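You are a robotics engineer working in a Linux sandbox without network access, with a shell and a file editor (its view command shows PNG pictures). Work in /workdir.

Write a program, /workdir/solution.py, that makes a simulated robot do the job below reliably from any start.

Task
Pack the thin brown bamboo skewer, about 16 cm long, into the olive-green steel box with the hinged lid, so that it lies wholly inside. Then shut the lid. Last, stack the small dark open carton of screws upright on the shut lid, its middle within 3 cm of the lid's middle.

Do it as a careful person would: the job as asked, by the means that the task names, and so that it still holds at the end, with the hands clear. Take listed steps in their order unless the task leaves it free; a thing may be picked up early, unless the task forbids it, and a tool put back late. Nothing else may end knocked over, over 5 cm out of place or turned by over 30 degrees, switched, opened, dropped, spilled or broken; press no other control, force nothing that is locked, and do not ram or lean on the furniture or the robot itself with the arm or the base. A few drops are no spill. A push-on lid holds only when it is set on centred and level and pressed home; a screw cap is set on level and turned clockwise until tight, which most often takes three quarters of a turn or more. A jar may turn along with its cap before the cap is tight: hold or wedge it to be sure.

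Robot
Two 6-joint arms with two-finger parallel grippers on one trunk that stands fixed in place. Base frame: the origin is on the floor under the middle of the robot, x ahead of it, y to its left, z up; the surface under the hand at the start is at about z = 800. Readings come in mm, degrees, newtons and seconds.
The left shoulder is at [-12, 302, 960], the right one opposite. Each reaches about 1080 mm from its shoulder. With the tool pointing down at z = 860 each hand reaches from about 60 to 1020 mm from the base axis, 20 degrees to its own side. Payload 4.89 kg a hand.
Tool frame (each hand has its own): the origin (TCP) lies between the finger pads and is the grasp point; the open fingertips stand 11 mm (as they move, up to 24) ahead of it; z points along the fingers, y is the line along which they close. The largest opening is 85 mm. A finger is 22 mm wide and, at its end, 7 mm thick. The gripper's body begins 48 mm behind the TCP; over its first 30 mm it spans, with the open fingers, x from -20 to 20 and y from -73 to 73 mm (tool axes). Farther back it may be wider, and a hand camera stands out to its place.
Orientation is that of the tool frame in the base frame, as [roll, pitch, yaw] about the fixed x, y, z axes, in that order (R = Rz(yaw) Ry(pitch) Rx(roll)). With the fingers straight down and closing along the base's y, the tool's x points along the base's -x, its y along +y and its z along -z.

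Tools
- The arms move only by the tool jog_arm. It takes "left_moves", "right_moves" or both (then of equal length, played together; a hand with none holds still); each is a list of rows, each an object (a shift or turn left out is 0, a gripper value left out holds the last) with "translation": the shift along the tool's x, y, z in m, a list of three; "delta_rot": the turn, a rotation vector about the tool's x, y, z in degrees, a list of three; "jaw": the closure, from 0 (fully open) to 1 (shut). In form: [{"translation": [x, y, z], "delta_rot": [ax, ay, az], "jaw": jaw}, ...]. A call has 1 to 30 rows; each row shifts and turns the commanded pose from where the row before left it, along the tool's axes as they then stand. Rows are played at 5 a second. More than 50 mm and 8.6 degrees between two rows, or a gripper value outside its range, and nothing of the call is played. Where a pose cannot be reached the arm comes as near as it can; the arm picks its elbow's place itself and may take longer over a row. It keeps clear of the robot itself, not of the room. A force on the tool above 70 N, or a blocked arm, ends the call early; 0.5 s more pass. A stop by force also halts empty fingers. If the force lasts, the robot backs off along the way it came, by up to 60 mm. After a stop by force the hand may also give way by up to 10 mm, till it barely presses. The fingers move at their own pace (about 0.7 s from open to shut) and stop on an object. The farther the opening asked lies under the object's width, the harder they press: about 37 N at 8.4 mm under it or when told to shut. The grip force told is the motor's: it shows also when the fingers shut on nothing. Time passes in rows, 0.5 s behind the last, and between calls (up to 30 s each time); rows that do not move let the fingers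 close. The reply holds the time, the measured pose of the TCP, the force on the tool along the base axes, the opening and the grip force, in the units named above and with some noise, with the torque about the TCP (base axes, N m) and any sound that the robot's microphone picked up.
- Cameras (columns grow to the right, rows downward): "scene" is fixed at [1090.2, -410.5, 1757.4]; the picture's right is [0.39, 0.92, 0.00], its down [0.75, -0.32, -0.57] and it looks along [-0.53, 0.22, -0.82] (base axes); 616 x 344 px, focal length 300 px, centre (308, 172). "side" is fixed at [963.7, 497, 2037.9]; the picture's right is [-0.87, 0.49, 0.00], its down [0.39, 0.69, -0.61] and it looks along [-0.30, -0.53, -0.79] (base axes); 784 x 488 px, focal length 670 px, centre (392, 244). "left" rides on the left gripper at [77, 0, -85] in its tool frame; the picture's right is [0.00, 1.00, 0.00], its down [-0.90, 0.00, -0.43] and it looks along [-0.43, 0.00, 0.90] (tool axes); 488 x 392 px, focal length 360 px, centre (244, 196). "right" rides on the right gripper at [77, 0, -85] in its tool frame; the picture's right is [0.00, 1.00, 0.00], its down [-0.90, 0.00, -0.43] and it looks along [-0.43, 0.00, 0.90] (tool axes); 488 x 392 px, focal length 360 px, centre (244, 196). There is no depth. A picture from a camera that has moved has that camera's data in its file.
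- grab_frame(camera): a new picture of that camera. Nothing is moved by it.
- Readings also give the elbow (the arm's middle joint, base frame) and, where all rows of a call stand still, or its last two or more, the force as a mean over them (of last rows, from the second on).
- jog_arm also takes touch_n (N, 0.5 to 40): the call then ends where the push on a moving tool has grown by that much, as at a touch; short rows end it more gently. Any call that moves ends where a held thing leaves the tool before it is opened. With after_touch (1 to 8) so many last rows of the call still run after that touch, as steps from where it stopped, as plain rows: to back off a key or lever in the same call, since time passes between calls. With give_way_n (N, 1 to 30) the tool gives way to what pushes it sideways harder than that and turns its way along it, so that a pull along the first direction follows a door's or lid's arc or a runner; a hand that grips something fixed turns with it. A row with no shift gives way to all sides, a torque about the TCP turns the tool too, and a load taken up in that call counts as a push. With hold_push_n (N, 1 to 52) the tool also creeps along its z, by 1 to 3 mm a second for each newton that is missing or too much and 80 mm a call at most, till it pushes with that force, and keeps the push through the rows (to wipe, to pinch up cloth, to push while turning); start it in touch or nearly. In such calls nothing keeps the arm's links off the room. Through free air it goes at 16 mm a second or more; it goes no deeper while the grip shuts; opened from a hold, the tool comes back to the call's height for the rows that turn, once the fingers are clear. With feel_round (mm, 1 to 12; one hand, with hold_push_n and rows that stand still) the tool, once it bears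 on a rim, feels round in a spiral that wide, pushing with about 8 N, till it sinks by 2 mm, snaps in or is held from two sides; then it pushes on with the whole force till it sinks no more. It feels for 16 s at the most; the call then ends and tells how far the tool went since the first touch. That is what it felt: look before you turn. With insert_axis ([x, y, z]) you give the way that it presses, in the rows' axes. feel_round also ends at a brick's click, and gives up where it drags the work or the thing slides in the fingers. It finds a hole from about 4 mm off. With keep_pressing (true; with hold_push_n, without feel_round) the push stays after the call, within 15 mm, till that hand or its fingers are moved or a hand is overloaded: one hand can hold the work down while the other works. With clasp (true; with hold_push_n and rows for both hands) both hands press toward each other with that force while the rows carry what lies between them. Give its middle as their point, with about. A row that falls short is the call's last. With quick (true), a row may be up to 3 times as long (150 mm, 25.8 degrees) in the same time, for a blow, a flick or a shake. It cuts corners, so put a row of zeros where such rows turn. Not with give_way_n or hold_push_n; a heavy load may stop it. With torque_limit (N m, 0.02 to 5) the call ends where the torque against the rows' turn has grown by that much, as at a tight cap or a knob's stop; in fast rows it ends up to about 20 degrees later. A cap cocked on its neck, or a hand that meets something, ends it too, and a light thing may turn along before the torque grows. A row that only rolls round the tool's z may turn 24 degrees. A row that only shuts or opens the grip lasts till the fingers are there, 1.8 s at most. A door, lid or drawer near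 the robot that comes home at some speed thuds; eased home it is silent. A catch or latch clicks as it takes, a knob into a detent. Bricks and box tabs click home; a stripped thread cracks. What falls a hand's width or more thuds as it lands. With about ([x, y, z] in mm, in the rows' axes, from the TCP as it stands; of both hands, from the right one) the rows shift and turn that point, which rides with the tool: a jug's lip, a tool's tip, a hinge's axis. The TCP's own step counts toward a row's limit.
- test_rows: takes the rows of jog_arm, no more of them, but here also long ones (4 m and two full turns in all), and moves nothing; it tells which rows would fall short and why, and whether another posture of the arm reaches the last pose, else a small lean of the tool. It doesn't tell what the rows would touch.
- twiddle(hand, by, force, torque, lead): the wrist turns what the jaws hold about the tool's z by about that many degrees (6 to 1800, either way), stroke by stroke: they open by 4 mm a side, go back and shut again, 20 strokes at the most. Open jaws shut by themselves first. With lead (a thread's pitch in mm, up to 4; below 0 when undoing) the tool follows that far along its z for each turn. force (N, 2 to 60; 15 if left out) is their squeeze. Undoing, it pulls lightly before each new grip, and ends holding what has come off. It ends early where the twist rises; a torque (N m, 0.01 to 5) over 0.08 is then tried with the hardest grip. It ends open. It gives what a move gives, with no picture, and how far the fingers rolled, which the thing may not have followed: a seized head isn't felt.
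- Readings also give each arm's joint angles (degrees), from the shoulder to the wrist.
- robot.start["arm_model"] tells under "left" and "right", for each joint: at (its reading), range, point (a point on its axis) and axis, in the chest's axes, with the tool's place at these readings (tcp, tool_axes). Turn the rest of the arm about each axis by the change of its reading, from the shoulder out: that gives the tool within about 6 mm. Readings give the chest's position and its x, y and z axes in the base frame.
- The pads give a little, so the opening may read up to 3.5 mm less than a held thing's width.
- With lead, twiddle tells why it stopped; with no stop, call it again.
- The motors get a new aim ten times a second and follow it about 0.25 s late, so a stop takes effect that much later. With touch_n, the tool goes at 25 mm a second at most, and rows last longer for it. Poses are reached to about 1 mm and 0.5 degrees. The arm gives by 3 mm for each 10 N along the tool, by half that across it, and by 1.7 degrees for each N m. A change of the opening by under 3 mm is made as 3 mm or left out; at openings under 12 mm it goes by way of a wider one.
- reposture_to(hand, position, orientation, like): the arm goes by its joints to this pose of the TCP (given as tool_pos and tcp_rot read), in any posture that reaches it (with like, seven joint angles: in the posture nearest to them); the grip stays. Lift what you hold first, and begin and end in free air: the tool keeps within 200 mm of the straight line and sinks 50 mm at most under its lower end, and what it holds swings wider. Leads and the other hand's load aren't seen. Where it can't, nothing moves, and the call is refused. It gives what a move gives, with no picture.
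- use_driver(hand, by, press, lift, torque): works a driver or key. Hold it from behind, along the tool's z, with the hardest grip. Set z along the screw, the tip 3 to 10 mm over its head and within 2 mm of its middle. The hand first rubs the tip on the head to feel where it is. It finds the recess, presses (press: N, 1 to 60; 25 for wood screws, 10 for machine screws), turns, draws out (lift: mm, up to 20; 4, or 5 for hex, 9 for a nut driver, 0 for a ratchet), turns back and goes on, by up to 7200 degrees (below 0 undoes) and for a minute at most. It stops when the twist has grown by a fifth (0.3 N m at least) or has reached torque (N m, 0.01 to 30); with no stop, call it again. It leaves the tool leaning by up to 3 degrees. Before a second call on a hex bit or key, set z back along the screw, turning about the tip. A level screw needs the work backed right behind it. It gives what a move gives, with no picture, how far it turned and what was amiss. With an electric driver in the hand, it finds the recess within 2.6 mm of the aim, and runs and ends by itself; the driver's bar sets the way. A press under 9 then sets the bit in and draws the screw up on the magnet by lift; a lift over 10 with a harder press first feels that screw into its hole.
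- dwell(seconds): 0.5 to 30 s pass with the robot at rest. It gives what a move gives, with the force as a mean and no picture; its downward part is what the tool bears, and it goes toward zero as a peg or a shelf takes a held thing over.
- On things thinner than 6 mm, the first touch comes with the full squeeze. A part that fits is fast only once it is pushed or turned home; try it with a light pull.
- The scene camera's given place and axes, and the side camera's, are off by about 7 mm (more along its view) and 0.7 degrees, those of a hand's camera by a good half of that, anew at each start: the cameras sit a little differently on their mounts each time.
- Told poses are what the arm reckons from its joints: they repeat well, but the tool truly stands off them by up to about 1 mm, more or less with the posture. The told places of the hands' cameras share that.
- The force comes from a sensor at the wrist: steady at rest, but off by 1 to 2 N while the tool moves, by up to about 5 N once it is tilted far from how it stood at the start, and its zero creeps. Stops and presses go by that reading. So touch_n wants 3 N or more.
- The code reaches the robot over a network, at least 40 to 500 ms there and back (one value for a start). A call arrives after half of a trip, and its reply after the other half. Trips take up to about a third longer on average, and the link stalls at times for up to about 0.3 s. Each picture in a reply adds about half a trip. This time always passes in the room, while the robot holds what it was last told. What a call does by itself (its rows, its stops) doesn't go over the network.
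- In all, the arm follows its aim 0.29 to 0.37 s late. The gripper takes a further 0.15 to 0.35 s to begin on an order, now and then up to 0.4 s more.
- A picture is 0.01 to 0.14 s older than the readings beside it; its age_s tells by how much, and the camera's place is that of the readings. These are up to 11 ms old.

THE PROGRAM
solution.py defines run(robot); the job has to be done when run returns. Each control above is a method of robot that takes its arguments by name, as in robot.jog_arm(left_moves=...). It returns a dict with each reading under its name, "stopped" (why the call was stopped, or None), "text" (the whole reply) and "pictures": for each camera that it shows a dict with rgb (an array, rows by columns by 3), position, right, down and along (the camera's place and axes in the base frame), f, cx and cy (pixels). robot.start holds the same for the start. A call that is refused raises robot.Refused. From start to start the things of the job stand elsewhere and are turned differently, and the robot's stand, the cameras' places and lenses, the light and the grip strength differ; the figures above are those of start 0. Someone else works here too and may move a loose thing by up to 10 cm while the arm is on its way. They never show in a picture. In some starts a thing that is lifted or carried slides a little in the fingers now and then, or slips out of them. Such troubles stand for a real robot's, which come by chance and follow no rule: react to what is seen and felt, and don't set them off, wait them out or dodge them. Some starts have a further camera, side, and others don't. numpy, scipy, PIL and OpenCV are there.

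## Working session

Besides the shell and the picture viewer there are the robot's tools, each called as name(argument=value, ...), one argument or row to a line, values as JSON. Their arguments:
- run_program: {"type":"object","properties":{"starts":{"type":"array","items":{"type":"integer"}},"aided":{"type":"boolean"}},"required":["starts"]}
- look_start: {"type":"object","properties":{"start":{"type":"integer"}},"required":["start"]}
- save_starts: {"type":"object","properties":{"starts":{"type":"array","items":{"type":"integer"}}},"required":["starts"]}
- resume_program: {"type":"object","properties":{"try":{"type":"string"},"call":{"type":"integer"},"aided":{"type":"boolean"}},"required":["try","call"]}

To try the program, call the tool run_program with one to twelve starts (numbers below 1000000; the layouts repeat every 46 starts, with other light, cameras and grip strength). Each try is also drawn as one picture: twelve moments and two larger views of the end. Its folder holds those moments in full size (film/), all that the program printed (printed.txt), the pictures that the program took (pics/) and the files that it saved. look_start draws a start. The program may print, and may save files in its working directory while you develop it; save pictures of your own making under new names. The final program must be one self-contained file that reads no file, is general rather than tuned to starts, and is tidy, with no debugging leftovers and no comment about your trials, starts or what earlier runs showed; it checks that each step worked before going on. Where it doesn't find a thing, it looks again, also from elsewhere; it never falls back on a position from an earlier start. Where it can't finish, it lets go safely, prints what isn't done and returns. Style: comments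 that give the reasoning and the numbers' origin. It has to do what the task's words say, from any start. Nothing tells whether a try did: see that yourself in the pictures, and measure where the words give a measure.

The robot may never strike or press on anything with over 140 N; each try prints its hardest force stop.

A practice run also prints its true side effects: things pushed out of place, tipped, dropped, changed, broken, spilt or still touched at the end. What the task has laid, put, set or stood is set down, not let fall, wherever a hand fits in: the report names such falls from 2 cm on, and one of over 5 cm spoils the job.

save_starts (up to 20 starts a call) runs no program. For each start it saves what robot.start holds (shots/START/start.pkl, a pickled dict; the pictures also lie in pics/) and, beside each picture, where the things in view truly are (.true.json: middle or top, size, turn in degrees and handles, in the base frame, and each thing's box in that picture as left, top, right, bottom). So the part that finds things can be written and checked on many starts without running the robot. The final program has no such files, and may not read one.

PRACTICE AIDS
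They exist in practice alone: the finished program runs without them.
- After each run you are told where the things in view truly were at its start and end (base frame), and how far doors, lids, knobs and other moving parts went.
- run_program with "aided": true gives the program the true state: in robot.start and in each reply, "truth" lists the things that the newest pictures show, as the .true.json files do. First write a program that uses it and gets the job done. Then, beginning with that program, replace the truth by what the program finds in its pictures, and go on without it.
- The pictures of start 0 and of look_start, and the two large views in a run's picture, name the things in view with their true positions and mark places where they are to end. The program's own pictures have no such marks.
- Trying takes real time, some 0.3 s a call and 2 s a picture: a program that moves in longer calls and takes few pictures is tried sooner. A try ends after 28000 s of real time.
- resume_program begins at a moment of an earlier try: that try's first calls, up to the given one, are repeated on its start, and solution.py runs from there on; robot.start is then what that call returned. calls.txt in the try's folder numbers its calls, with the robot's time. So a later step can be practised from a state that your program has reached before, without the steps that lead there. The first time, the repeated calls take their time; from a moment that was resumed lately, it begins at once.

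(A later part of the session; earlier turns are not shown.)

```bash
cd /workdir/dev; cat parts/20_arm.py; cat parts/30_hand.py
```

```text
# ----------------------------------------------------------------------------- arm model
# Moving parts are rows of balls (x, y, z, radius); an obstacle is a function that gives the
# distance of points from it.
def beads(a, b, radius):
    count = int(1.5 * np.linalg.norm(np.subtract(b, a)) / radius) + 2
    return np.column_stack([np.linspace(a, b, count), np.full(count, radius)])


def carried(balls, pose):
    return np.column_stack([pose.at(balls[:, :3]), balls[:, 3]])


def hand_balls(opening):
    """Palm, camera, cable block and finger linkages in the tool frame."""
    tip, half = tip_length(opening), opening / 2
    parts = [beads((0, 0, -88), (0, 0, -160), 38), beads((83, 0, -99), (45, 0, -130), 26),
             beads((-60, 0, -150), (-30, 0, -150), 25)]
    for x, sign in lattice((-7, 7), (-1, 1)):
        line = np.array([(x, half + 3, tip - 4), (x, half + 8, tip - 30), (x, half + 26, tip - 51),
                         (x, 55 + half / 6, -63 - half / 2)]) * [1, sign, 1]
        parts += [beads(a, b, 4.5) for a, b in zip(line, line[1:])]
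    return np.vstack(parts)


def block(pose, middle, half):
    def distance(points):
        beyond = np.abs(pose.local(points) - middle) - half
        return np.linalg.norm(np.maximum(beyond, 0), axis=1) + np.minimum(beyond.max(1), 0)
    return distance


def cloud(balls):
    return lambda points: (cdist(points, balls[:, :3]) - balls[:, 3]).min(1)


def below(z):
    return lambda points: points[:, 2] - z


def lid_obstacles(box, angle):
    lid = lid_frame(box, angle)
    return [block(lid, LID_MIDDLE, LID_HALF),
            block(lid, BAR - 14 * Z, [BAR_HALF_LENGTH, BAR_RADIUS, 14 + BAR_RADIUS])]   # bar and its legs


class Chain:
    """Kinematics of one arm, from the joint axes that the robot tells."""

    def __init__(self, start, side):
        model = start["arm_model"][side]
        chest = Pose(np.array(start["chest position"], float), np.array(start["chest axes"]).T)
        self.real = [i for i, (low, high) in enumerate(model["range"]) if high > low]
        self.home = np.array(model["at"])[self.real]
        self.points = chest.at(np.array(model["point"])[self.real])
        self.axes = [unit(chest.R @ model["axis"][i]) for i in self.real]
        axes = Rotation.from_matrix(chest.R @ np.array(model["tool_axes"]).T).as_matrix()
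        self.tool, self.base = Pose(chest.at(model["tcp"]), axes), self.points[0]
        self.limits = np.array(model["range"])[self.real] + [6, -6]
        self.limits[1, 0] = -40      # leaning back farther, the elbow would come near the trunk
        self.limits[2, 0] = 16       # so bent, the elbow keeps more reach in hand than the model errs
        self.limits[4] = 30, 150     # the wrist stays well away from its singular postures

    def forward(self, joints):
        """The tool's pose, and a point and the axis of each joint."""
        link, points, axes = Pose(np.zeros(3), np.eye(3)), [], []
        for point, axis, change in zip(self.points, self.axes, joints - self.home):
            points.append(link.at(point))
            axes.append(link.R @ axis)
            turn = rot(axis, change)
            link = Pose(link.at(point - turn @ point), link.R @ turn)
        return Pose(link.at(self.tool.p), link.R @ self.tool.R), np.array(points), np.array(axes)

    def solve(self, goal, near=None):
        """Joints for the goal, found on from near or else in the starting posture; None if out of reach."""
        joints = self.home.copy() if near is None else near.copy()
        if near is None:
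            bearing = [np.degrees(np.arctan2(*(pose.p - self.base)[1::-1])) for pose in (self.tool, goal)]
            joints[0] += (bearing[1] - bearing[0]) * self.axes[0][2]
            tool, _, axes = self.forward(joints)
            joints[5] += tool.R @ turn_between(tool.R, goal.R) @ axes[5]
        for _ in range(25):
            tool, points, axes = self.forward(joints)
            # A radian counts as 200 mm, the length of the hand.
            error = np.r_[goal.p - tool.p, 200 * tool.R @ np.radians(turn_between(tool.R, goal.R))]
            if np.abs(error).max() < 0.3:
                if near is None:
                    joints[5] = (joints[5] + 180) % 360 - 180
                return joints if np.all((joints > self.limits[:, 0]) & (joints < self.limits[:, 1])) else None
            jacobian = np.column_stack([np.cross(axes, tool.p - points), 200 * axes])
            step = np.degrees(jacobian @ np.linalg.solve(jacobian.T @ jacobian + 50 * np.eye(6), error))
            joints += step * min(1, 30 / np.abs(step).max())
            joints[2] = max(joints[2], 2)
        return None

    def balls(self, joints, hand):
        """Balls of the column and upper arm, of the forearm, and of the wrist with the given hand."""
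        tool, points, axes = self.forward(joints)
        elbow = points[2] + axes[1] * ((points[1] - points[2]) @ axes[1])
        flange = points[5] - 100 * tool.R[:, 2]
        upper = [beads(self.base - 150 * Z, self.base, 65), beads(self.base, points[1], 62),
                 beads(points[1], elbow, 52), beads(elbow, points[2], 58)]
        wrist = [beads(points[3], points[4], 44), beads(points[4], flange, 44), beads(flange, points[5], 42)]
        return np.vstack(upper), beads(points[2], points[3], 42), np.vstack(wrist + [carried(hand, tool)])

    def room(self, joints, hand, obstacles):
        """Distances of the arm, but for its shoulder, from each of the obstacles and from itself."""
        upper, forearm, end = self.balls(joints, hand)
        links = np.vstack([upper[np.linalg.norm(upper[:, :3] - self.base, axis=1) > 250], forearm])
        # The straighter the arm, the farther its elbow sinks if the model errs by 4 mm in reach.
        nearness = np.clip(1 - np.linalg.norm(links[:, :3] - forearm[0, :3], axis=1) / 450, 0, 1)
        links[:, 3] += nearness * 4 / np.tan(np.radians(max(joints[2], 10) / 2))
        moving = np.vstack([links, end])
        return np.array([*((obstacle(moving[:, :3]) - moving[:, 3]).min() for obstacle in obstacles),
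                         (cloud(upper)(end[:, :3]) - end[:, 3]).min() - SELF_MARGIN,
                         (cloud(forearm)(end[-len(hand):, :3]) - hand[:, 3]).min()])

    def can_follow(self, poses, hand, obstacles, margin, joints=None):
        """Whether the arm reaches the poses one after the other, with margin of room all the way."""
        for pose, least in zip(poses, np.broadcast_to(margin, (len(poses), len(obstacles) + 2))):
            joints = self.solve(pose, joints)
            if joints is None or np.any(self.room(joints, hand, obstacles) < least):
                return False
        return True

    def route(self, joints, start, goal, hand, obstacles):
        """A way through free air: straight, else over the top, drawn in to keep in reach. None if there is none."""
        end = self.solve(goal)
        if end is None:
            return None
        # The way keeps TRAVEL_MARGIN from each obstacle. Where an end has less, it has to gain room as it
        # leaves that end sideways, since the arm cuts corners.
        ends = [(pose.p, self.room(q, hand, obstacles) - 4) for pose, q in ((start, joints), (goal, end))]
        gain = np.r_[np.full(len(obstacles), 0.15), 0, 0]
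        # The hand turns the way round that it would if the joints ran straight, so the wrist never
        # winds past its stop. Its lean changes evenly, so what is level at both ends stays level.
        turns = [start.headed(0).toward(goal.headed(0), t).headed(self.forward(joints + t * (end - joints))[0].yaw).R
                 for t in np.linspace(0, 1, 13)[1:-1]]
        for height, inward in ((0, 0), (190, 0), (270, 0), (270, 90), (340, 0), (340, 170), (0, 170)):
            up, down = (self.lifted(pose, max(TABLE_Z + height - pose.p[2], 0), inward) for pose in (start, goal))
            across = [Pose(p, R) for p, R in zip(np.linspace(up.p, down.p, 13)[1:-1], turns)]
            path = spaced([start, up, *across, down, goal], TRAVEL_STEP)
            margins = [room + np.outer([flat_distance(pose.p, p) for pose in path], gain) for p, room in ends]
            if self.can_follow(path, hand, obstacles, np.minimum(np.minimum(*margins), TRAVEL_MARGIN), joints):
                return path
        return None

    def lifted(self, pose, up, inward=0.0):
        return pose.shifted(up * Z + inward * unit((self.base - pose.p) * [1, 1, 0]))


def spaced(poses, step):
    """Evenly spaced poses along the given ones, without the first: at most step mm and 7 degrees apart."""
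    lengths = [max(np.linalg.norm(b.p - a.p) / step, np.linalg.norm(turn_between(a.R, b.R)) / 7, 1e-6)
               for a, b in zip(poses, poses[1:])]
    marks = np.r_[0, np.cumsum(lengths)]
    places = np.interp(np.linspace(0, marks[-1], int(marks[-1]) + 2)[1:], marks, np.arange(len(poses)))
    legs = np.minimum(places.astype(int), len(poses) - 2)
    return [poses[leg].toward(poses[leg + 1], place - leg) for leg, place in zip(legs, places)]


# ----------------------------------------------------------------------------- moving
class Setback(Exception):
    """A step went wrong in a way that looking again and trying anew may mend."""


class Hand:
    """One arm with its gripper and camera. Moves start from the measured pose, so errors don't add up."""

    def __init__(self, robot, side):
        self.robot, self.side = robot, side
        self.chain = Chain(robot.start, side)
        self.note(robot.start)
        self.load = None            # balls of what it holds, in the tool frame
        self.shifts, self.weights = [np.zeros(3)], [0.01]      # estimates of the camera's mounting error
        self.start_view = self.view_of(robot.start)

    def note(self, reply):
        read = {key: np.array(reply[f"{self.side}_{key}"], float)
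                for key in ("tool_pos", "tcp_rot", "joint angles", "force", "grip_width")}
        self.pose = Pose(read["tool_pos"], Rotation.from_euler("xyz", read["tcp_rot"], degrees=True).as_matrix())
        self.joints, self.force = read["joint angles"][self.chain.real], read["force"]
        self.opening = float(read["grip_width"])

    def balls(self, opening=None):
        own = hand_balls(self.opening if opening is None else opening)
        return own if self.load is None else np.vstack([own, self.load])

    def view_of(self, reply):
        picture = reply["pictures"][self.side]
        if self.opening > FULL_OPENING - 2:
            shift, support = camera_shift(picture, self.pose, self.opening)
            self.shifts.append(shift)
            self.weights.append(support ** 10)      # pads seen against something dark hardly count
        shift = np.average(self.shifts, axis=0, weights=self.weights)
        return View(picture, self.pose.R @ shift, finger_solids(self.pose, self.opening))

    def look(self):
        return self.view_of(self.robot.grab_frame(camera=self.side))

    def play(self, rows, **guard):
        """Play rows; returns why they were stopped, or None."""
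        for first in range(0, len(rows), 30):
            try:
                reply = self.robot.jog_arm(**{f"{self.side}_moves": rows[first:first + 30]}, **guard)
            except self.robot.Refused as refusal:
                raise Setback(f"a move was refused ({refusal})") from refusal
            self.note(reply)
            if reply["stopped"] and "left the tool" in reply["stopped"]:
                raise Setback("what the hand held has slipped out")
            if reply["stopped"]:
                return reply["stopped"]
        return None

    def rows(self, poses):
        return [{"translation": (a.local(b.p) / 1000).tolist(), "delta_rot": turn_between(a.R, b.R).tolist()}
                for a, b in zip([self.pose, *poses], poses)]

    def can_reach(self, poses):
        """The controller's own word on up to 30 poses; nothing moves."""
        return "would fall short" not in self.robot.test_rows(**{f"{self.side}_moves": self.rows(poses)})["text"]

    def follow(self, poses, opening=None, **guard):
        jaw = {} if opening is None else {"jaw": 1 - opening / FULL_OPENING}
        return self.play([{**row, **jaw} for row in self.rows(poses)], **guard)

    def go(self, poses, opening=None):
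        """Follow the poses through free air and make sure that the last one is reached."""
        stopped = self.follow(poses, opening)
        if stopped or np.linalg.norm(self.pose.p - poses[-1].p) > 12:
            raise Setback(f"the {self.side} arm fell short of its goal ({stopped or 'out of reach'})")

    def line(self, *goals, step=20, opening=None):
        self.go(spaced([self.pose, *goals], step), opening)

    def probe(self, goal, touch=4, step=4.0):
        """Go straight toward goal; True if the hand touched something on the way."""
        return bool(self.follow(spaced([self.pose, goal], step), touch_n=touch))

    def bear_down(self, depth, push):
        """Lower the hand by up to depth, till it presses on something with push. True if it does."""
        free, goal = self.force[2], self.pose.shifted(-depth * Z)
        for _ in range(4):
            if not self.probe(goal, 3, step=2.5):       # slowly: the stop comes late, and steel doesn't give
                return False
            # At a touch the hand eases off again, and the sensor's noise may feign one.
            for _ in range(5):
                if self.force[2] - free > push:
                    return True
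                self.follow([self.pose.shifted(-0.7 * Z)])
        return False

    def grip(self, opening):
        self.play([{"jaw": 1 - opening / FULL_OPENING}])

    def closed_on(self, width):
        """Whether the fingers have just met a thing of that width."""
        return abs(self.opening - width) < 0.3 * width ** 0.5 + 1.5     # pads give, and card more so

    def holds(self, width):
        """Whether it is still there, if only by a narrower part after sliding."""
        return self.opening > 0.45 * width
```

```bash
cd /workdir/dev; sed -n 1,350p parts/40_job.py
```

```text
# ----------------------------------------------------------------------------- grips
class Cargo(NamedTuple):
    """A thing to carry. Its frame stands on its underside, with x along its length."""
    name: str
    width: float        # between the pads
    opening: float      # of the fingers as they come and go
    put_rises: tuple    # heights over its place, best first, from which the hand looks before it sinks
    peep: float         # a ray this far back from the tool's z is clear of fingers and load
    balls: np.ndarray   # its bulk, for planning
    grips: list         # (cost, tool pose in the thing's frame)
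    lane: tuple         # the x from which the bench shows past it, and the half width that must be bare to slide it
    pushers: list       # tool poses in the thing's frame, best first, from which shut fingers slide it along x


def grip_at(point, pitch, pads):
    """Tool pose that has its own point pads at point, closing across x, the camera's side raised by pitch."""
    axes = pointing_down(X) @ rot(Y, pitch)
    return Pose(np.asarray(point, float) - axes @ pads, axes)


# The very tips take the skewer: an upright hand with their whole width, a pitched one with their lower
# corner. Loose film may lie under its middle 110 mm and would be pinched along, so they keep to an end.
# To slide it they press on its top, as far back as there is room. Near a wall they lean off it, but as
# little as they can, since a slanting tip squeezes it out; past 9 degrees they would meet the bench first.
SKEWER = Cargo("skewer", 2 * SKEWER_RADIUS, 18.0, (235, 150), 12.0,
               beads((-SKEWER_LENGTH / 2, 0, 6), (SKEWER_LENGTH / 2, 0, 6), 6),
               [(pitch - 2 * end, grip_at((end * (62 if pitch else 66), 0, SKEWER_RADIUS), pitch,
                                          (-9 if pitch else 0, 0, tip_length(4) - SKEWER_RADIUS)))
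                for pitch, end in lattice((0, 9, 18, 27), (-1, 1))],
               (SKEWER_LENGTH / 2 + 10, 5),
               [Pose.upright(x, 0, 0, yaw) @ grip_at(2 * SKEWER_RADIUS * Z, pitch, (pitch / 2, 0, tip_length(0)))
                for pitch, x, yaw in lattice((0, 4, -4, 9, -9), (-45, 0, 45), (90, -90))])
# 30 mm up, the pads cover the carton's widest part, and their slim ends fit beside the lid's handle.
# To slide it, the back of a shut finger pushes, which stands 15 mm off the hand's axis there.
CARTON = Cargo("carton", 2 * CARTON_HALF[1], FULL_OPENING, (100, 65), 3.0,
               beads((-25, 0, 30), (25, 0, 30), 38),
               [(abs(pitch) + 0.5 * abs(along) + 3 * (height - 30), grip_at((along, 0, height), pitch, (0, 0, 0)))
                for pitch, along, height in lattice((0, -12, 12, 24), (0, 20), (30, 35))],
               (CARTON_HALF[0] + 25, 25),
               [Pose(np.array([-CARTON_HALF[0] - 30, 0, 38]), pointing_down(side * Y)) for side in (1, -1)])

# The carton's middle goes this far toward the hinge from the box's, so that a finger, opened by
# 4 mm, fits between it and the handle. 30 mm are allowed, less 5 for the error of seeing.
STACK_OFFSET, STACK_TOLERANCE = 17.0, 25.0
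HANDLE_OPENING = 20.0      # leaves 6 mm to the bar on each side, and as much to the lid


def handle_grip(box, angle, side, open_lean, shut_lean, pitch):
    """Tool pose on the handle's bar with the lid at angle, the tips 10 mm past the bar's middle.

    The bar rolls between the pads, so the hand only has to lean back enough to clear the open lid.
    """
    lean = shut_lean + (open_lean - shut_lean) * angle / LID_OPEN
    axes = box.R @ rot(X, -lean) @ pointing_down(side * X) @ rot(Y, pitch)
    return Pose(lid_frame(box, angle).at(BAR) - 14 * axes[:, 2], axes)


def lookout(above, goal, peep):
    """The pose above a goal on the box, slid along it till an end of the box shows on the camera's ray at peep."""
    eye, ray = goal.local(above.at(CAMERA_AT)), goal.R.T @ above.R @ rot(Y, -peep) @ Z
    seen = eye[0] - eye[2] * ray[0] / ray[2]
    return above.shifted((np.copysign(BOX_HALF[0], seen) - seen) * goal.R[:, 0])


# ----------------------------------------------------------------------------- the job
class Job:
    def __init__(self, robot):
        self.robot = robot
        self.hands = [Hand(robot, side) for side in ("right", "left")]
        self.active = None          # the hand that moved last
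        self.parked = []
        self.start_views = [hand.start_view for hand in self.hands] + [
            View(picture) for camera, picture in robot.start["pictures"].items() if camera in ("scene", "side")]
        self.box, self.lid_angle = None, LID_OPEN
        self.last_seen = {}         # name of a cargo: pose where it was last seen or let go
        self.cargo, self.taken_at = None, None      # what is being carried, and the tool's pose at its grasp
        self.tried = []             # (hand, pose) of each grasp begun so far
        self.blocked = []           # places where a finger has met something on its way down
        self.setbacks = 0           # in the present step

    # ------------------------------------------------------------------------- getting about
    @staticmethod
    def rest_pose(hand):
        """High up beside the robot, where the arm hides nothing and leaves the other one room."""
        outward = np.sign(hand.chain.base[1])
        rest = Pose(hand.chain.base + [340, 200 * outward, 270], pointing_down((-1, -0.6 * outward)))
        return rest if hand.load is None else Pose(rest.p, hand.pose.headed(rest.yaw).R)

    def robot_obstacles(self, hand):
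        other = next(h for h in self.hands if h is not hand)
        joints = other.chain.solve(self.rest_pose(other))
        resting = other.chain.balls(other.joints if joints is None else joints, other.balls())
        trunk = block(Pose(np.zeros(3), np.eye(3)), 0, [45 + SELF_MARGIN, 45 + SELF_MARGIN, 2000])
        return [trunk, cloud(np.vstack(resting) + [0, 0, 0, ARM_MARGIN])]

    def box_obstacles(self):
        if self.box is None:        # it may be anywhere
            return [below(TABLE_Z + OPEN_HEIGHT)]
        return [block(self.box, Z * BOX_HALF[2], BOX_HALF), *lid_obstacles(self.box, self.lid_angle)]

    def obstacles(self, hand):
        return self.robot_obstacles(hand) + self.box_obstacles()

    def route(self, hand, goal, opening, start=None, load=None):
        """A way through free air to goal, from the hand's pose or from start; None if there is none."""
        joints = hand.joints if start is None else hand.chain.solve(start)
        balls = hand.balls(opening) if load is None else np.vstack([hand_balls(opening), load])
        if joints is None or not hand.chain.can_follow([goal], balls, self.obstacles(hand), 5):
            return None
        obstacles = self.obstacles(hand) + [below(CLUTTER_Z)]
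        # If it can, the way also clears the box wherever someone may have slid it meanwhile.
        height = OPEN_HEIGHT if self.lid_angle else LID_TOP + BAR[2]
        slid = [block(self.box, 0, [BOX_HALF[0] + 100, BOX_HALF[1] + 160, height])] if self.box else []
        for others in (obstacles + slid, obstacles):
            path = hand.chain.route(joints, hand.pose if start is None else start, goal, balls, others)
            if path:
                return path
        return None

    def park(self, hand):
        if hand not in self.parked:
            path = self.route(hand, self.rest_pose(hand), hand.opening)
            if path is None:
                raise Setback(f"the {hand.side} arm has no free way to its rest")
            hand.go(path)
            self.parked.append(hand)

    def travel(self, hand, path, opening=None):
        """Take the other arm out of the way, then go."""
        self.park(next(h for h in self.hands if h is not hand))
        self.active, self.parked = hand, [h for h in self.parked if h is not hand]
        hand.go(path, opening)

    def change_cost(self, hand):
        return 0 if self.active in (hand, None) else 1

    def retry_cost(self, hand, pose):
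        """How often a grasp like this has been begun before; then another one is the better bet."""
        alike = sum(h is hand and np.linalg.norm(p.p - pose.p) < 30 and np.linalg.norm(p.R - pose.R) < 0.5
                    for h, p in self.tried)
        # What was in one finger's way would stop either hand there, however it is turned.
        return alike + 2 * sum(flat_distance(place, pose.p) < 40 for place in self.blocked)

    # ------------------------------------------------------------------------- finding
    def look_at(self, point, distance):
        """A hand's view down on point from about that far. After each setback it is from another side."""
        options, depths, box = [], np.linspace(0, 1, 30), self.box_obstacles()
        # The carton would fill the picture and must not be tipped, so then the other hand looks.
        for hand in [h for h in self.hands if h.load is None or self.cargo is not CARTON]:
            wanted = hand.pose.yaw + 100 * self.setbacks
            for tilt, heading, extra in lattice((10, 25, 40, 52), range(0, 360, 30), (0, 80, 160)):
                axes = pointing_down(rot(Z, heading) @ X) @ rot(Y, CAMERA_TILT - tilt)
                pose = Pose(point - axes @ (CAMERA_AT + (distance + extra) * rot(Y, -CAMERA_TILT) @ Z), axes)
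                # How far the box juts into the cone of sight, which is as wide as the skewer is long.
                ray = np.linspace(pose.at(CAMERA_AT), point, len(depths))
                hidden = max(0, *((80 * depths - obstacle(ray)).max() for obstacle in box))
                cost = (4 * tilt + 0.6 * extra + 0.3 * abs((heading - wanted + 180) % 360 - 180) + 3 * hidden
                        + 70 * self.change_cost(hand) + 0.1 * flat_distance(pose.p, hand.chain.base))
                if max(pose.p[0], pose.at(-200 * Z)[0]) < LOOKOUT_X:
                    options.append((cost, hand, pose))
        for _, hand, pose in sorted(options, key=lambda option: option[0]):
            opening = FULL_OPENING if hand.load is None else None
            obstacles = self.obstacles(hand) + [below(CLUTTER_Z)]
            path = hand.chain.can_follow([pose], hand.balls(opening), obstacles, 20) and self.route(hand, pose, opening)
            if path:
                self.travel(hand, path, opening)
                return hand.look()
        return None

    def overviews(self):
        """Sets of wide views: those of the start, then new ones from high over the bench, part by part."""
        yield self.start_views
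        for x, y in ((620, -80), (520, -380), (520, 300), (850, -150), (850, 150)):
            view = self.look_at(np.array([x, y, TABLE_Z]), 520)
            if view:
                yield [view]

    def search(self, name, last, guess, sight):
        """Look closely where the thing last was, then wherever the wide views suggest it."""
        found = last and sight(last)
        for views in () if found else self.overviews():
            found = next(filter(None, map(sight, guess(views))), None)
            if found:
                break
        if not found:
            raise Setback(f"the {name} was not found")
        return found

    def find_box(self):
        last = self.box
        self.box, self.lid_angle, _ = self.search("box", last, lambda views: guess_box(views, self.lid_angle)[:1],
                                                  lambda rough: self.sight_box(rough, last))

    def sight_box(self, rough, last):
        """The box as a near view shows it, taken anew if it isn't about in the picture's middle."""
        for _ in range(2):
            view = self.look_at(rough.p + 60 * Z, 370)
            if not view:
                return None
            guesses = [rough] + guess_box([view], LID_OPEN) + guess_box([view], 0.0)
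            fits = [fit for pose in guesses for fit in fit_box_and_lid(view, pose)]
            # Shut, the box looks alike both ways round, but nobody turns it that far.
            fits = [fit for fit in fits if fit.lid_angle or not last or fit.pose.R[:, 0] @ last.R[:, 0] > 0]
            fit = max(fits, key=lambda option: option.support)
            trace('box', fit.pose, fit.support, fit.lid_angle)
            if fit.support > 0.55 and flat_distance(fit.pose.p, rough.p) < 60:
                return fit
            rough = fit.pose
        return None

    def refit_box(self, view, trust=1.0):
        """Correct the box's pose, by the share trust, from a near view; False if it isn't where it was."""
        fit = fit_box(view, self.box, self.lid_angle, 10)
        trace('refit', fit.pose, fit.support, fit.lid_angle)
        if fit.support < 0.5 or flat_distance(fit.pose.p, self.box.p) > 10:
            return False
        self.box = self.box.toward(fit.pose, trust)
        return True

    def find_skewer(self):
        """The skewer's pose, from a near view that shows both its ends."""
        def guess(views):
            sticks = [stick for view in views for stick in find_sticks(view, TABLE_Z + 2, (700, 0), 600)]
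            sticks.sort(key=Stick.misfit)
            return [stick.pose for stick in sticks if stick.length > 110 or not all(stick.closed)][:3]

        def sight(rough):
            for _ in range(2):
                view = self.look_at(rough.p, 330)
                if not view:
                    return None
                # The box's lettering, and the wooden floor through the gap at the hinge, show as thin brown lines.
                view.mask(self.box.at(corners(LETTERING, LETTERING_HALF + [10, 4, 10])))
                view.mask(self.box.at(corners(HINGE, [BOX_HALF[0], 5, 5])))
                sticks = find_sticks(view, TABLE_Z + 3, rough.p, 240)
                trace('sticks', [(s.pose, round(s.length), s.closed) for s in sticks])
                if not sticks:
                    return None
                rough = sticks[0].pose
                if sticks[0].misfit() < 16:
                    return rough
            return None

        self.last_seen["skewer"] = self.search("skewer", self.last_seen.get("skewer"), guess, sight)
        return self.last_seen["skewer"]

    def find_carton(self):
        """The carton's pose, on the bench or on the lid, from a near view of its rim."""
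        def sight(rough):
            for _ in range(2):
                view = self.look_at(rough.p + 40 * Z, 290)
                if not view:
                    return None
                fits = [fit_carton(view, Pose.upright(*rough.p[:2], z, 0)) for z in (TABLE_Z, TABLE_Z + LID_TOP)]
                # It can stand on the lid's level only over the box, and on the bench only beside it.
                trace('carton', fits)
                fits = [(pose, support) for pose, support in fits
                        if support >= RIM_SUPPORT and abs(pose.p[2] - self.level(pose.p)) < 1]
                if not fits:
                    return None
                carton, _ = max(fits, key=lambda fit: fit[1])
                if flat_distance(carton.p, rough.p) < 70:
                    if self.over_box(carton.p):
                        self.refit_box(view)        # seen in one picture, the two share the camera's error
                    return carton
                rough = carton
            return None

        self.last_seen["carton"] = self.search("carton", self.last_seen.get("carton"), guess_carton, sight)
        return self.last_seen["carton"]

    def over_box(self, points, margin=0.0):
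        return np.all(np.abs(self.box.local(points)[..., :2]) < BOX_HALF[:2] - margin)

    def bare_spots(self):
        """Places between the arms where the bench is bare for a thing and the fingers round it."""
        view = self.look_at(np.array([620.0, 30.0, TABLE_Z]), 520)
        patch = lattice(np.arange(-95, 96, 5), np.arange(-60, 61, 5), [0])
        spots = [Pose.upright(x, y, TABLE_Z, yaw)
                 for x, y, yaw in lattice(range(480, 781, 40), range(-200, 281, 40), (0, 60, 120))]
        spots = [spot for spot in spots if view and view.bare(spot.at(patch))]
        return sorted(spots, key=lambda spot: flat_distance(spot.p, 600 * X)
                      + 3 * max(260 - flat_distance(spot.p, self.box.p), 0))

    # ------------------------------------------------------------------------- planning
    def plan_put(self, hand, cargo, held, goals, fixtures, start=None):
        """The way to a pose over one of the goals, for a thing that has the pose held in the tool frame.

        Returns the tool's pose at that goal, and the way; None if there is none.
        """
        obstacles = self.robot_obstacles(hand) + fixtures
        for rise, goal in itertools.product(cargo.put_rises, goals):
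            put = goal @ held.inverse
            above = put.shifted(rise * Z)
            if hand.chain.can_follow([put, put.toward(above, 0.2), above], hand_balls(cargo.width), obstacles, 3):
                if self.over_box(goal.p):
                    above = lookout(above, goal, cargo.peep)
                path = self.route(hand, above, cargo.width, start, carried(cargo.balls, held))
                if path:
                    return put, path
        return None

    def plan_take(self, cargo, pose, goals, fixtures):
        """The plainest grip with which one hand can take the thing at pose and set it at one of the goals."""
        options = []
        for hand, way, (cost, grip) in itertools.product(self.hands, both_ways(pose), cargo.grips):
            take = way @ grip
            # Costs count in degrees of pitch. The nearer arm and the nearer end leave most reach in hand.
            cost += 8 * self.change_cost(hand) + 12 * self.retry_cost(hand, take)
            cost += 0.01 * flat_distance(pose.p, hand.chain.base) + 0.06 * take.p[0]
            options.append((cost, hand, take, grip.inverse))
        options.sort(key=lambda option: option[0])
        obstacles = {hand: self.obstacles(hand) for hand in self.hands}
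        for margin in (12, 5):
            for _, hand, take, held in options:
                # At full stretch the hand can only rise while it draws in.
                above = next((above for above in (hand.chain.lifted(take, RISE, inward) for inward in (0, 50))
                              if hand.chain.can_follow([take], hand_balls(cargo.opening), obstacles[hand], margin)
                              and hand.chain.can_follow([take.toward(above, t) for t in (0.3, 0.65, 1)],
                                                        hand_balls(FULL_OPENING), obstacles[hand], margin)), None)
                path = (above and self.plan_put(hand, cargo, held, goals, fixtures, above)
                        and self.route(hand, above, FULL_OPENING))
                if path:
                    return hand, take, held, path
        return None

    # ------------------------------------------------------------------------- carrying
    def carry(self, cargo, pose, goals, fixtures):
        """Take the thing at pose to one of goals()."""
        plan = self.plan_take(cargo, pose, goals(), fixtures())
        if plan is None:
            raise Setback(f"no arm can bring the {cargo.name} to the box")
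        hand, held = self.take(cargo, *plan)
        self.put(hand, cargo, held, goals, fixtures)

    def fetch(self, cargo, pose, find, handy):
        """Bring the thing to where it is handy, if it isn't and a hand can. Returns its pose."""
        # The carton is better slid than lifted twice. The skewer slides badly: drawn by its top, it
        # comes along at half the fingers' pace, so it may take several strokes.
        means = (self.slide, self.relay) if cargo is CARTON else (self.relay, self.slide)
        for _ in range(5):
            if handy(pose) or not any(move(cargo, pose, handy) for move in means):
                break
            pose = find()
        return pose

    def relay(self, cargo, pose, handy):
        """Carry the thing to a bare spot where it is handy for a new grip. False if no hand can."""
        for spot in self.bare_spots()[:12]:
            if self.plan_take(cargo, pose, both_ways(spot), self.box_obstacles()) and handy(spot):
```

```bash
cd /workdir/dev; sed -n 350,700p parts/40_job.py; cat build.py; cat mkinj.sh; cat inj2.py
```

```text
            if self.plan_take(cargo, pose, both_ways(spot), self.box_obstacles()) and handy(spot):
                trace('relay', spot)
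                self.carry(cargo, pose, lambda: both_ways(spot), self.box_obstacles)
                return True
        return False

    def take(self, cargo, hand, take, held, path):
        """Take the thing and lift it. Returns the hand and the thing's pose in the tool frame."""
        trace('take', hand.side, take, held.inverse)
        self.tried.append((hand, take))
        self.travel(hand, path, FULL_OPENING)
        above = path[-1]
        (self.close_on_skewer if cargo is SKEWER else self.close_on_carton)(hand, take, held, above)
        hand.grip(0)
        trace('width', hand.opening)
        if not hand.closed_on(cargo.width):
            hand.grip(cargo.opening)        # before rising, lest something else comes along
            raise Setback(f"the fingers missed the {cargo.name}")
        self.cargo, self.taken_at, hand.load = cargo, hand.pose, carried(cargo.balls, held)
        hand.line(hand.pose.shifted(12 * Z), step=5)
        hand.line(Pose(above.p, hand.pose.R), step=15)
        self.check_hold(hand)
        return hand, held

    def check_hold(self, hand):
        if not hand.holds(self.cargo.width):
            raise Setback(f"the {self.cargo.name} has slipped out")

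    def close_on_skewer(self, hand, take, held, above):
        """Bring the open fingertips down on the bench on both sides of the skewer."""
        def sink(goal, step):
            if hand.probe(goal, touch=6, step=step):
                self.blocked.append(goal.p)
                raise Setback("a finger met something beside the skewer")

        sink(take.toward(above, 0.3), 5)
        expected = take @ held
        sticks = [stick for stick in find_sticks(hand.look(), TABLE_Z + 3, expected.p, 110)
                  if np.abs(expected.local(stick.ends)[:, 1]).max() < 15]
        trace('last', [(stick.pose, stick.length, stick.closed) for stick in sticks])
        if not sticks:
            raise Setback("the skewer is no longer where it was seen")
        # From so near, its line and the end by the fingers show to a millimetre or two.
        ends = expected.local(sticks[0].ends)
        near = np.argmin(np.linalg.norm(sticks[0].ends - take.p, axis=1))
        (x, y, _), slope = ends[near], np.divide(*(ends[1] - ends[0])[1::-1])
        slide = x - np.copysign(SKEWER_LENGTH / 2 - 1, held.inverse.p[0]) if sticks[0].closed[near] else 0
        correction = Pose.upright(slide, y + slope * (slide - x), 0, np.degrees(np.arctan(slope)))
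        slant, take = 0.3 * (above.p - take.p), expected @ correction @ held.inverse
        hand.line(take.shifted(slant), step=10)
        hand.grip(SKEWER.opening)
        sink(take.shifted(12 * Z), 4)
        # Pads that don't bear on the bench ride over so thin a thing.
        if not hand.bear_down(22, 2.0):
            raise Setback("the fingers didn't reach the bench")

    def close_on_carton(self, hand, take, held, above):
        """Bring the open fingers down on both sides of the carton."""
        hand.line(take.toward(above, 0.7))
        expected = take @ held
        carton, support = fit_carton(hand.look(), expected)
        trace('last', carton, support)
        if support < RIM_SUPPORT or np.abs(carton.at(RIM) - expected.at(RIM)).max() > 20:
            raise Setback("the carton is no longer where it was seen")
        slant, take = 0.35 * (above.p - take.p), carton @ held.inverse
        hand.line(take.shifted(slant), step=10)
        if (hand.probe(take.shifted(35 * Z)) or hand.probe(take)) and hand.pose.p[2] > take.p[2] + 6:
            raise Setback("a finger met something beside the carton")

    def put(self, hand, cargo, held, goals, fixtures):
        """Set the held thing down at one of goals(), which follow the box if that is moved."""
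        sure = not self.over_box(goals()[0].p)
        for _ in range(3):
            plan = self.plan_put(hand, cargo, held, goals(), fixtures())
            if plan is None:
                raise Setback(f"the {hand.side} arm can't set the {cargo.name} down")
            put, path = plan
            self.travel(hand, path)
            self.check_hold(hand)
            if sure or self.refit_box(self.look_past(hand, held)):
                break
            # A full view tells whether the box was moved or only showed badly.
            before = self.box
            self.find_box()
            sure = flat_distance(before.p, self.box.p) < 10
        else:
            raise Setback("the box could not be made out under the hand")
        put = min((goal @ held.inverse for goal in goals()), key=lambda pose: np.linalg.norm(pose.R - put.R))
        above = Pose(np.r_[put.p[:2], hand.pose.p[2]], put.R)
        hand.line(above, put.shifted(45 * Z), step=16)
        # The carton weighs 6 N, which the lid has to take over; the skewer weighs next to nothing.
        touched = hand.bear_down(55, 1.0 if cargo is SKEWER else 5.0)
        trace('touch', hand.pose, put)
        # A thing that has slid in the fingers touches early, but not as early as on the handle (31 mm) or
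        # the rim. The carton's taper tells of a longer slide: 3 mm for each mm that the fingers have closed.
        if not touched or hand.pose.p[2] > put.p[2] + 24 + 3 * max(cargo.width - hand.opening, 0):
            raise Setback(f"the {cargo.name} didn't come down where it should")
        self.release(hand, hand.pose @ held)
        hand.line(Pose(hand.pose.p + 45 * Z, put.R), above, step=12)

    def look_past(self, hand, held):
        view = hand.look()
        if self.cargo is CARTON:
            view.mask((hand.pose @ held).at(corners(Z * CARTON_HALF[2], CARTON_HALF + 1)))
        return view

    def release(self, hand, pose):
        if self.cargo is SKEWER:
            hand.follow([hand.pose.shifted(1.5 * Z)])       # so that the tips don't drag on the floor
        hand.grip(max(self.cargo.width + 8, 14))
        self.last_seen[self.cargo.name] = Pose.upright(*pose.p[:2], self.level(pose.p), pose.yaw)
        self.cargo, hand.load = None, None

    def level(self, point):
        return TABLE_Z + (LID_TOP if self.box and not self.lid_angle and self.over_box(point) else 0)

    # ------------------------------------------------------------------------- sliding
    def slide(self, cargo, pose, handy):
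        """Slide the thing along its length, out from beside the box, till it is handy. False if no hand can."""
        view, (first, half_width) = self.look_at(pose.p, 420), cargo.lane
        for distance, way in itertools.product(range(40, 181, 20), both_ways(pose)):
            lane = way.at(lattice(first + np.arange(0, distance, 5), np.arange(-half_width, half_width + 1, 5), [0]))
            moved = way.shifted(distance * way.R[:, 0])
            if not (view and view.bare(lane) and handy(moved)):
                continue
            for pusher, hand in itertools.product(cargo.pushers, sorted(self.hands, key=self.change_cost)):
                begin = way @ pusher
                end = begin.shifted((distance + 15) * way.R[:, 0])      # at first the thing lags
                stroke = [begin.shifted(RISE * Z), begin, *spaced([begin, end], 40), end.shifted(RISE * Z)]
                path = (hand.chain.can_follow(stroke, hand_balls(0), self.obstacles(hand), 5)
                        and self.route(hand, stroke[0], 0))
                if path:
                    trace('slide', hand.side, begin, end)
                    self.travel(hand, path, 0)
                    self.last_seen[cargo.name] = moved
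                    (self.drag_skewer if cargo is SKEWER else self.push_carton)(hand, begin, end)
                    hand.line(stroke[-1], step=10)
                    return True
        return False

    @staticmethod
    def drag_skewer(hand, begin, end):
        if hand.probe(begin.shifted(10 * Z), touch=6) or not hand.bear_down(16, 2.0):
            raise Setback("the fingertips didn't come down on the skewer")
        trace('pressed', hand.pose, begin, hand.force)
        if hand.probe(hand.pose.shifted(end.p - begin.p), touch=20):
            raise Setback("something is in the way of sliding the skewer")
        trace('dragged', hand.pose, hand.force)

    @staticmethod
    def push_carton(hand, begin, end):
        hand.line(begin.shifted(60 * Z))
        if hand.probe(begin) or hand.probe(end, touch=20):
            raise Setback("something is in the way of sliding the carton")
        hand.line(end.shifted(10 * unit(begin.p - end.p)), step=10)

    # ------------------------------------------------------------------------- the lid
    def plan_swing(self, angles):
        """The hand, its grip on the handle and its way there, so that it can follow the lid through the angles."""
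        def cost(hand, side, open_lean, shut_lean, pitch):
            grasp = handle_grip(self.box, angles[0], side, open_lean, shut_lean, pitch)
            return (1.5 * (30 - open_lean) + abs(shut_lean) / 3 + 0.7 * abs(pitch)
                    + 8 * self.change_cost(hand) + 20 * self.retry_cost(hand, grasp))

        options = sorted(itertools.product(self.hands, (1, -1), (30, 22, 15), (0, 20, -20), (0, 15, -15, 30)),
                         key=lambda option: cost(*option))
        for hand, *grip in options:
            arc = [handle_grip(self.box, angle, *grip) for angle in angles]
            before, after = (pose.shifted(-70 * pose.R[:, 2]) for pose in (arc[0], arc[-1]))
            stroke = [before, *arc[::3], after]
            path = (hand.chain.can_follow(stroke, hand_balls(HANDLE_OPENING), self.robot_obstacles(hand), 5)
                    and self.route(hand, before, HANDLE_OPENING))
            if path:
                return hand, grip, path
        raise Setback("no arm can follow the lid's handle")

    def swing_lid(self, goal):
        """Lead the lid by its handle to the angle goal, since it would slam if it were let fall."""
        angles = np.linspace(self.lid_angle, goal, 29)
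        hand, grip, path = self.plan_swing(angles)
        trace('swing', hand.side, grip)
        self.tried.append((hand, handle_grip(self.box, angles[0], *grip)))
        self.travel(hand, path, HANDLE_OPENING)
        # From here the lid shows edge on, so this view is no better than the one before.
        if not self.refit_box(hand.look(), trust=0.3):
            raise Setback("the box is no longer where it was seen")
        arc = [handle_grip(self.box, angle, *grip) for angle in angles]
        if not hand.can_reach(arc):
            raise Setback(f"the {hand.side} arm would fall short half way round")
        hand.line(arc[0].shifted(-35 * arc[0].R[:, 2]), step=12)
        if hand.probe(arc[0]) and np.linalg.norm(hand.pose.p - arc[0].p) > 6:
            raise Setback("a finger met the lid or its handle")
        hand.grip(0)
        trace('width', hand.opening, hand.force)
        if not hand.closed_on(2 * BAR_RADIUS):
            hand.grip(HANDLE_OPENING)
            raise Setback("the fingers missed the handle")
        if not hand.follow(arc[1:-1], touch_n=15):
            # The last degrees go by touch. The bar may have crept between the pads, so the aim lies beyond.
            hand.probe(handle_grip(self.box, goal + 2 if goal else -6, *grip), 10, step=0.7)
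        trace('swung', hand.pose, arc[-1], hand.force)
        gaps = [np.linalg.norm(hand.pose.p - pose.p) for pose in arc]
        stuck = gaps[-1] > max(7, gaps[-2])
        if stuck:
            hand.follow(arc[np.argmin(gaps)::-1], touch_n=15)       # back to where it rests by itself
        hand.grip(HANDLE_OPENING)
        if stuck:
            raise Setback("something stops the lid")
        self.lid_angle = goal
        self.back_off(hand)

    def set_lid(self, goal):
        """Open or shut the lid unless it is so already, and see that it is."""
        self.find_box()
        if bool(self.lid_angle) != bool(goal):
            self.swing_lid(goal)
            self.find_box()
        if bool(self.lid_angle) != bool(goal):
            raise Setback(f"the lid is still {'shut' if goal else 'open'}")

    # ------------------------------------------------------------------------- the three steps
    def pack(self):
        """Lay the skewer along the middle of the box's floor, and see that it lies there."""
        def goals():
            return both_ways(self.box.shifted(BOX_FLOOR * Z))

        def fixtures():
            # The closed hand just fits between the long walls, along the box and in its middle.
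            half = [BOX_WALL / 2, *BOX_HALF[1:]]
            ends = [block(self.box, [sign * (BOX_HALF[0] - half[0]), 0, half[2]], half) for sign in (-1, 1)]
            return ends + lid_obstacles(self.box, self.lid_angle)

        def handy(skewer):
            now, self.lid_angle = self.lid_angle, self.lid_angle or LID_OPEN      # planned for the open box
            plan = self.plan_take(SKEWER, skewer, goals(), fixtures())
            self.lid_angle = now
            return plan is not None

        def packed(skewer):
            # Looked at from above, an end that lay on the rim would seem to be beyond the floor's edge.
            return self.over_box(skewer.at(np.outer((-1, 1), X) * (SKEWER_LENGTH / 2 - 8)))

        self.set_lid(LID_OPEN)
        skewer = self.find_skewer()
        if packed(skewer):
            return
        skewer = self.fetch(SKEWER, skewer, self.find_skewer, handy)
        # The open lid and its handle overhang 65 mm of the bench behind the box, and a hand needs 75 more.
        if np.all(np.abs(self.box.local(skewer.p)[:2] - [0, BOX_HALF[1] + 70]) < [200, 100]) and not handy(skewer):
            self.shut()
            self.fetch(SKEWER, self.find_skewer(), self.find_skewer, handy)
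            self.set_lid(LID_OPEN)
            skewer = self.find_skewer()
        self.carry(SKEWER, skewer, goals, fixtures)
        if not packed(self.find_skewer()):
            raise Setback("the skewer isn't inside the box")

    def shut(self):
        self.set_lid(0.0)

    def stack(self):
        """Stand the carton on the lid beside the handle, and see that it is near enough to the middle."""
        def goals():
            return both_ways(self.box @ Pose.upright(0, STACK_OFFSET, LID_TOP, 0))

        def handy(carton):
            return self.plan_take(CARTON, carton, goals(), []) is not None

        def stacked(carton):
            return carton.p[2] > TABLE_Z + LID_TOP / 2 and flat_distance(carton.p, self.box.p) < STACK_TOLERANCE

        if self.setbacks:
            self.shut()
        carton = self.find_carton()
        if stacked(carton):
            return
        self.carry(CARTON, self.fetch(CARTON, carton, self.find_carton, handy), goals, list)
        if not stacked(self.find_carton()):
            raise Setback("the carton isn't on the lid's middle")

    # ------------------------------------------------------------------------- after a setback
    @staticmethod
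    def back_off(hand):
        """Draw the hand back along its fingers, the way it came, till it is over all low things."""
        distance = max(70.0, CLUTTER_Z + 50 - hand.pose.p[2])
        hand.follow(spaced([hand.pose, hand.pose.shifted(-distance * hand.pose.R[:, 2])], 12))

    def recover(self):
        """Get the working hand empty and clear; what it still holds goes back to where it was taken."""
        hand = next((h for h in self.hands if h.load is not None), self.active)
        if self.cargo:
            hand.grip(0)        # after a slip the fingers need time to shut
        if self.cargo and not hand.holds(self.cargo.width):
            point = hand.pose.p
            self.last_seen[self.cargo.name] = Pose.upright(*point[:2], self.level(point), hand.pose.yaw)
            self.cargo, hand.load = None, None
        if hand and hand.pose.p[2] < TABLE_Z + 230:
            self.back_off(hand)
        if self.cargo:
            over = self.taken_at.shifted(30 * Z)
            path = self.route(hand, hand.chain.lifted(over, 100, 40), self.cargo.width)
            if path:
                self.travel(hand, path)
                hand.line(over)
            if not hand.bear_down(hand.pose.p[2] - TABLE_Z, 1.0):
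                raise Setback(f"the {self.cargo.name} can't be set down")
            self.release(hand, hand.pose)
            self.back_off(hand)

    def attempt(self, step):
        """Do the step, with new tries after setbacks. Returns the last setback, or None when it is done."""
        trouble, self.setbacks = None, 0
        while self.setbacks < TRIES:
            try:
                if trouble:
                    self.recover()
                step()
                return None
            except Setback as setback:
                print(f"Setback: {setback}.")
                trouble, self.setbacks = setback, self.setbacks + 1
        return trouble

    def leave(self):
        if self.setbacks == TRIES:
            self.recover()
        for hand in self.hands:
            self.park(hand)


def run(robot):
    """Do the three steps in their order, then take both arms out of the way."""
    job = Job(robot)
    steps = {"pack the skewer": job.pack, "shut the lid": job.shut, "stack the carton": job.stack}
    for number, step in enumerate(steps.values()):
        trouble = job.attempt(step)
        if trouble:
            print(f"Not done, because {trouble}: {', '.join(list(steps)[number:])}.")
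            break
    else:
        print("Done: the skewer is packed, the lid shut and the carton stacked on it.")
    try:
        job.leave()
    except Setback as setback:
        print(f"The arms are not at rest: {setback}.")
import glob,sys,re
src=''.join(open(f).read() for f in sorted(glob.glob('/workdir/dev/parts/*.py')))
if len(sys.argv)>1 and sys.argv[1]=='final':
    src=''.join(l for l in src.splitlines(True) if not re.match(r'\s*trace\(',l))
else:
    src+=open('/workdir/dev/devtail.py').read()
open('/workdir/solution.py','w').write(src)
cd /workdir/dev && python3 build.py && echo "$2" >> /workdir/solution.py && cat $1 >> /workdir/solution.py && python3 -c "import ast;ast.parse(open('/workdir/solution.py').read())"

# ---- fault injection: the skewer leaves the fingers near the box
_put=Job.put; DONE=[]
def put(s,hand,cargo,held,goals,fixtures):
    if cargo is SKEWER and not DONE and s.over_box(goals()[0].p):
        DONE.append(1)
        rng=np.random.default_rng([SEED,int(abs(s.robot.start['left_tool_pos'][0])*10)])
        _,path=s.plan_put(hand,cargo,held,goals(),fixtures()); s.travel(hand,path)
        now=hand.pose@held
        for _ in range(30):
            want=np.array([rng.uniform(-50,50),rng.choice(YS)+rng.uniform(-10,10),0])
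            p=s.box.at(want)
            if p[0]>EDGE(s)+35: break
        up=hand.pose.shifted((1075-now.p[2])*Z)
        hand.line(up,up.shifted((p-now.p)*[1,1,0]).headed(up.yaw+rng.uniform(-10,10)))
        trace('INJECT drop',want.round())
        hand.grip(14)
        raise Setback('injected drop')
    return _put(s,hand,cargo,held,goals,fixtures)
Job.put=put
def EDGE(s): return FIRST[0]-518
FIRST=[]
_fs=Job.find_skewer
def fs(s):
    p=_fs(s); FIRST.append(p.p[0]); return p
Job.find_skewer=fs
Job.leave=_leave
```

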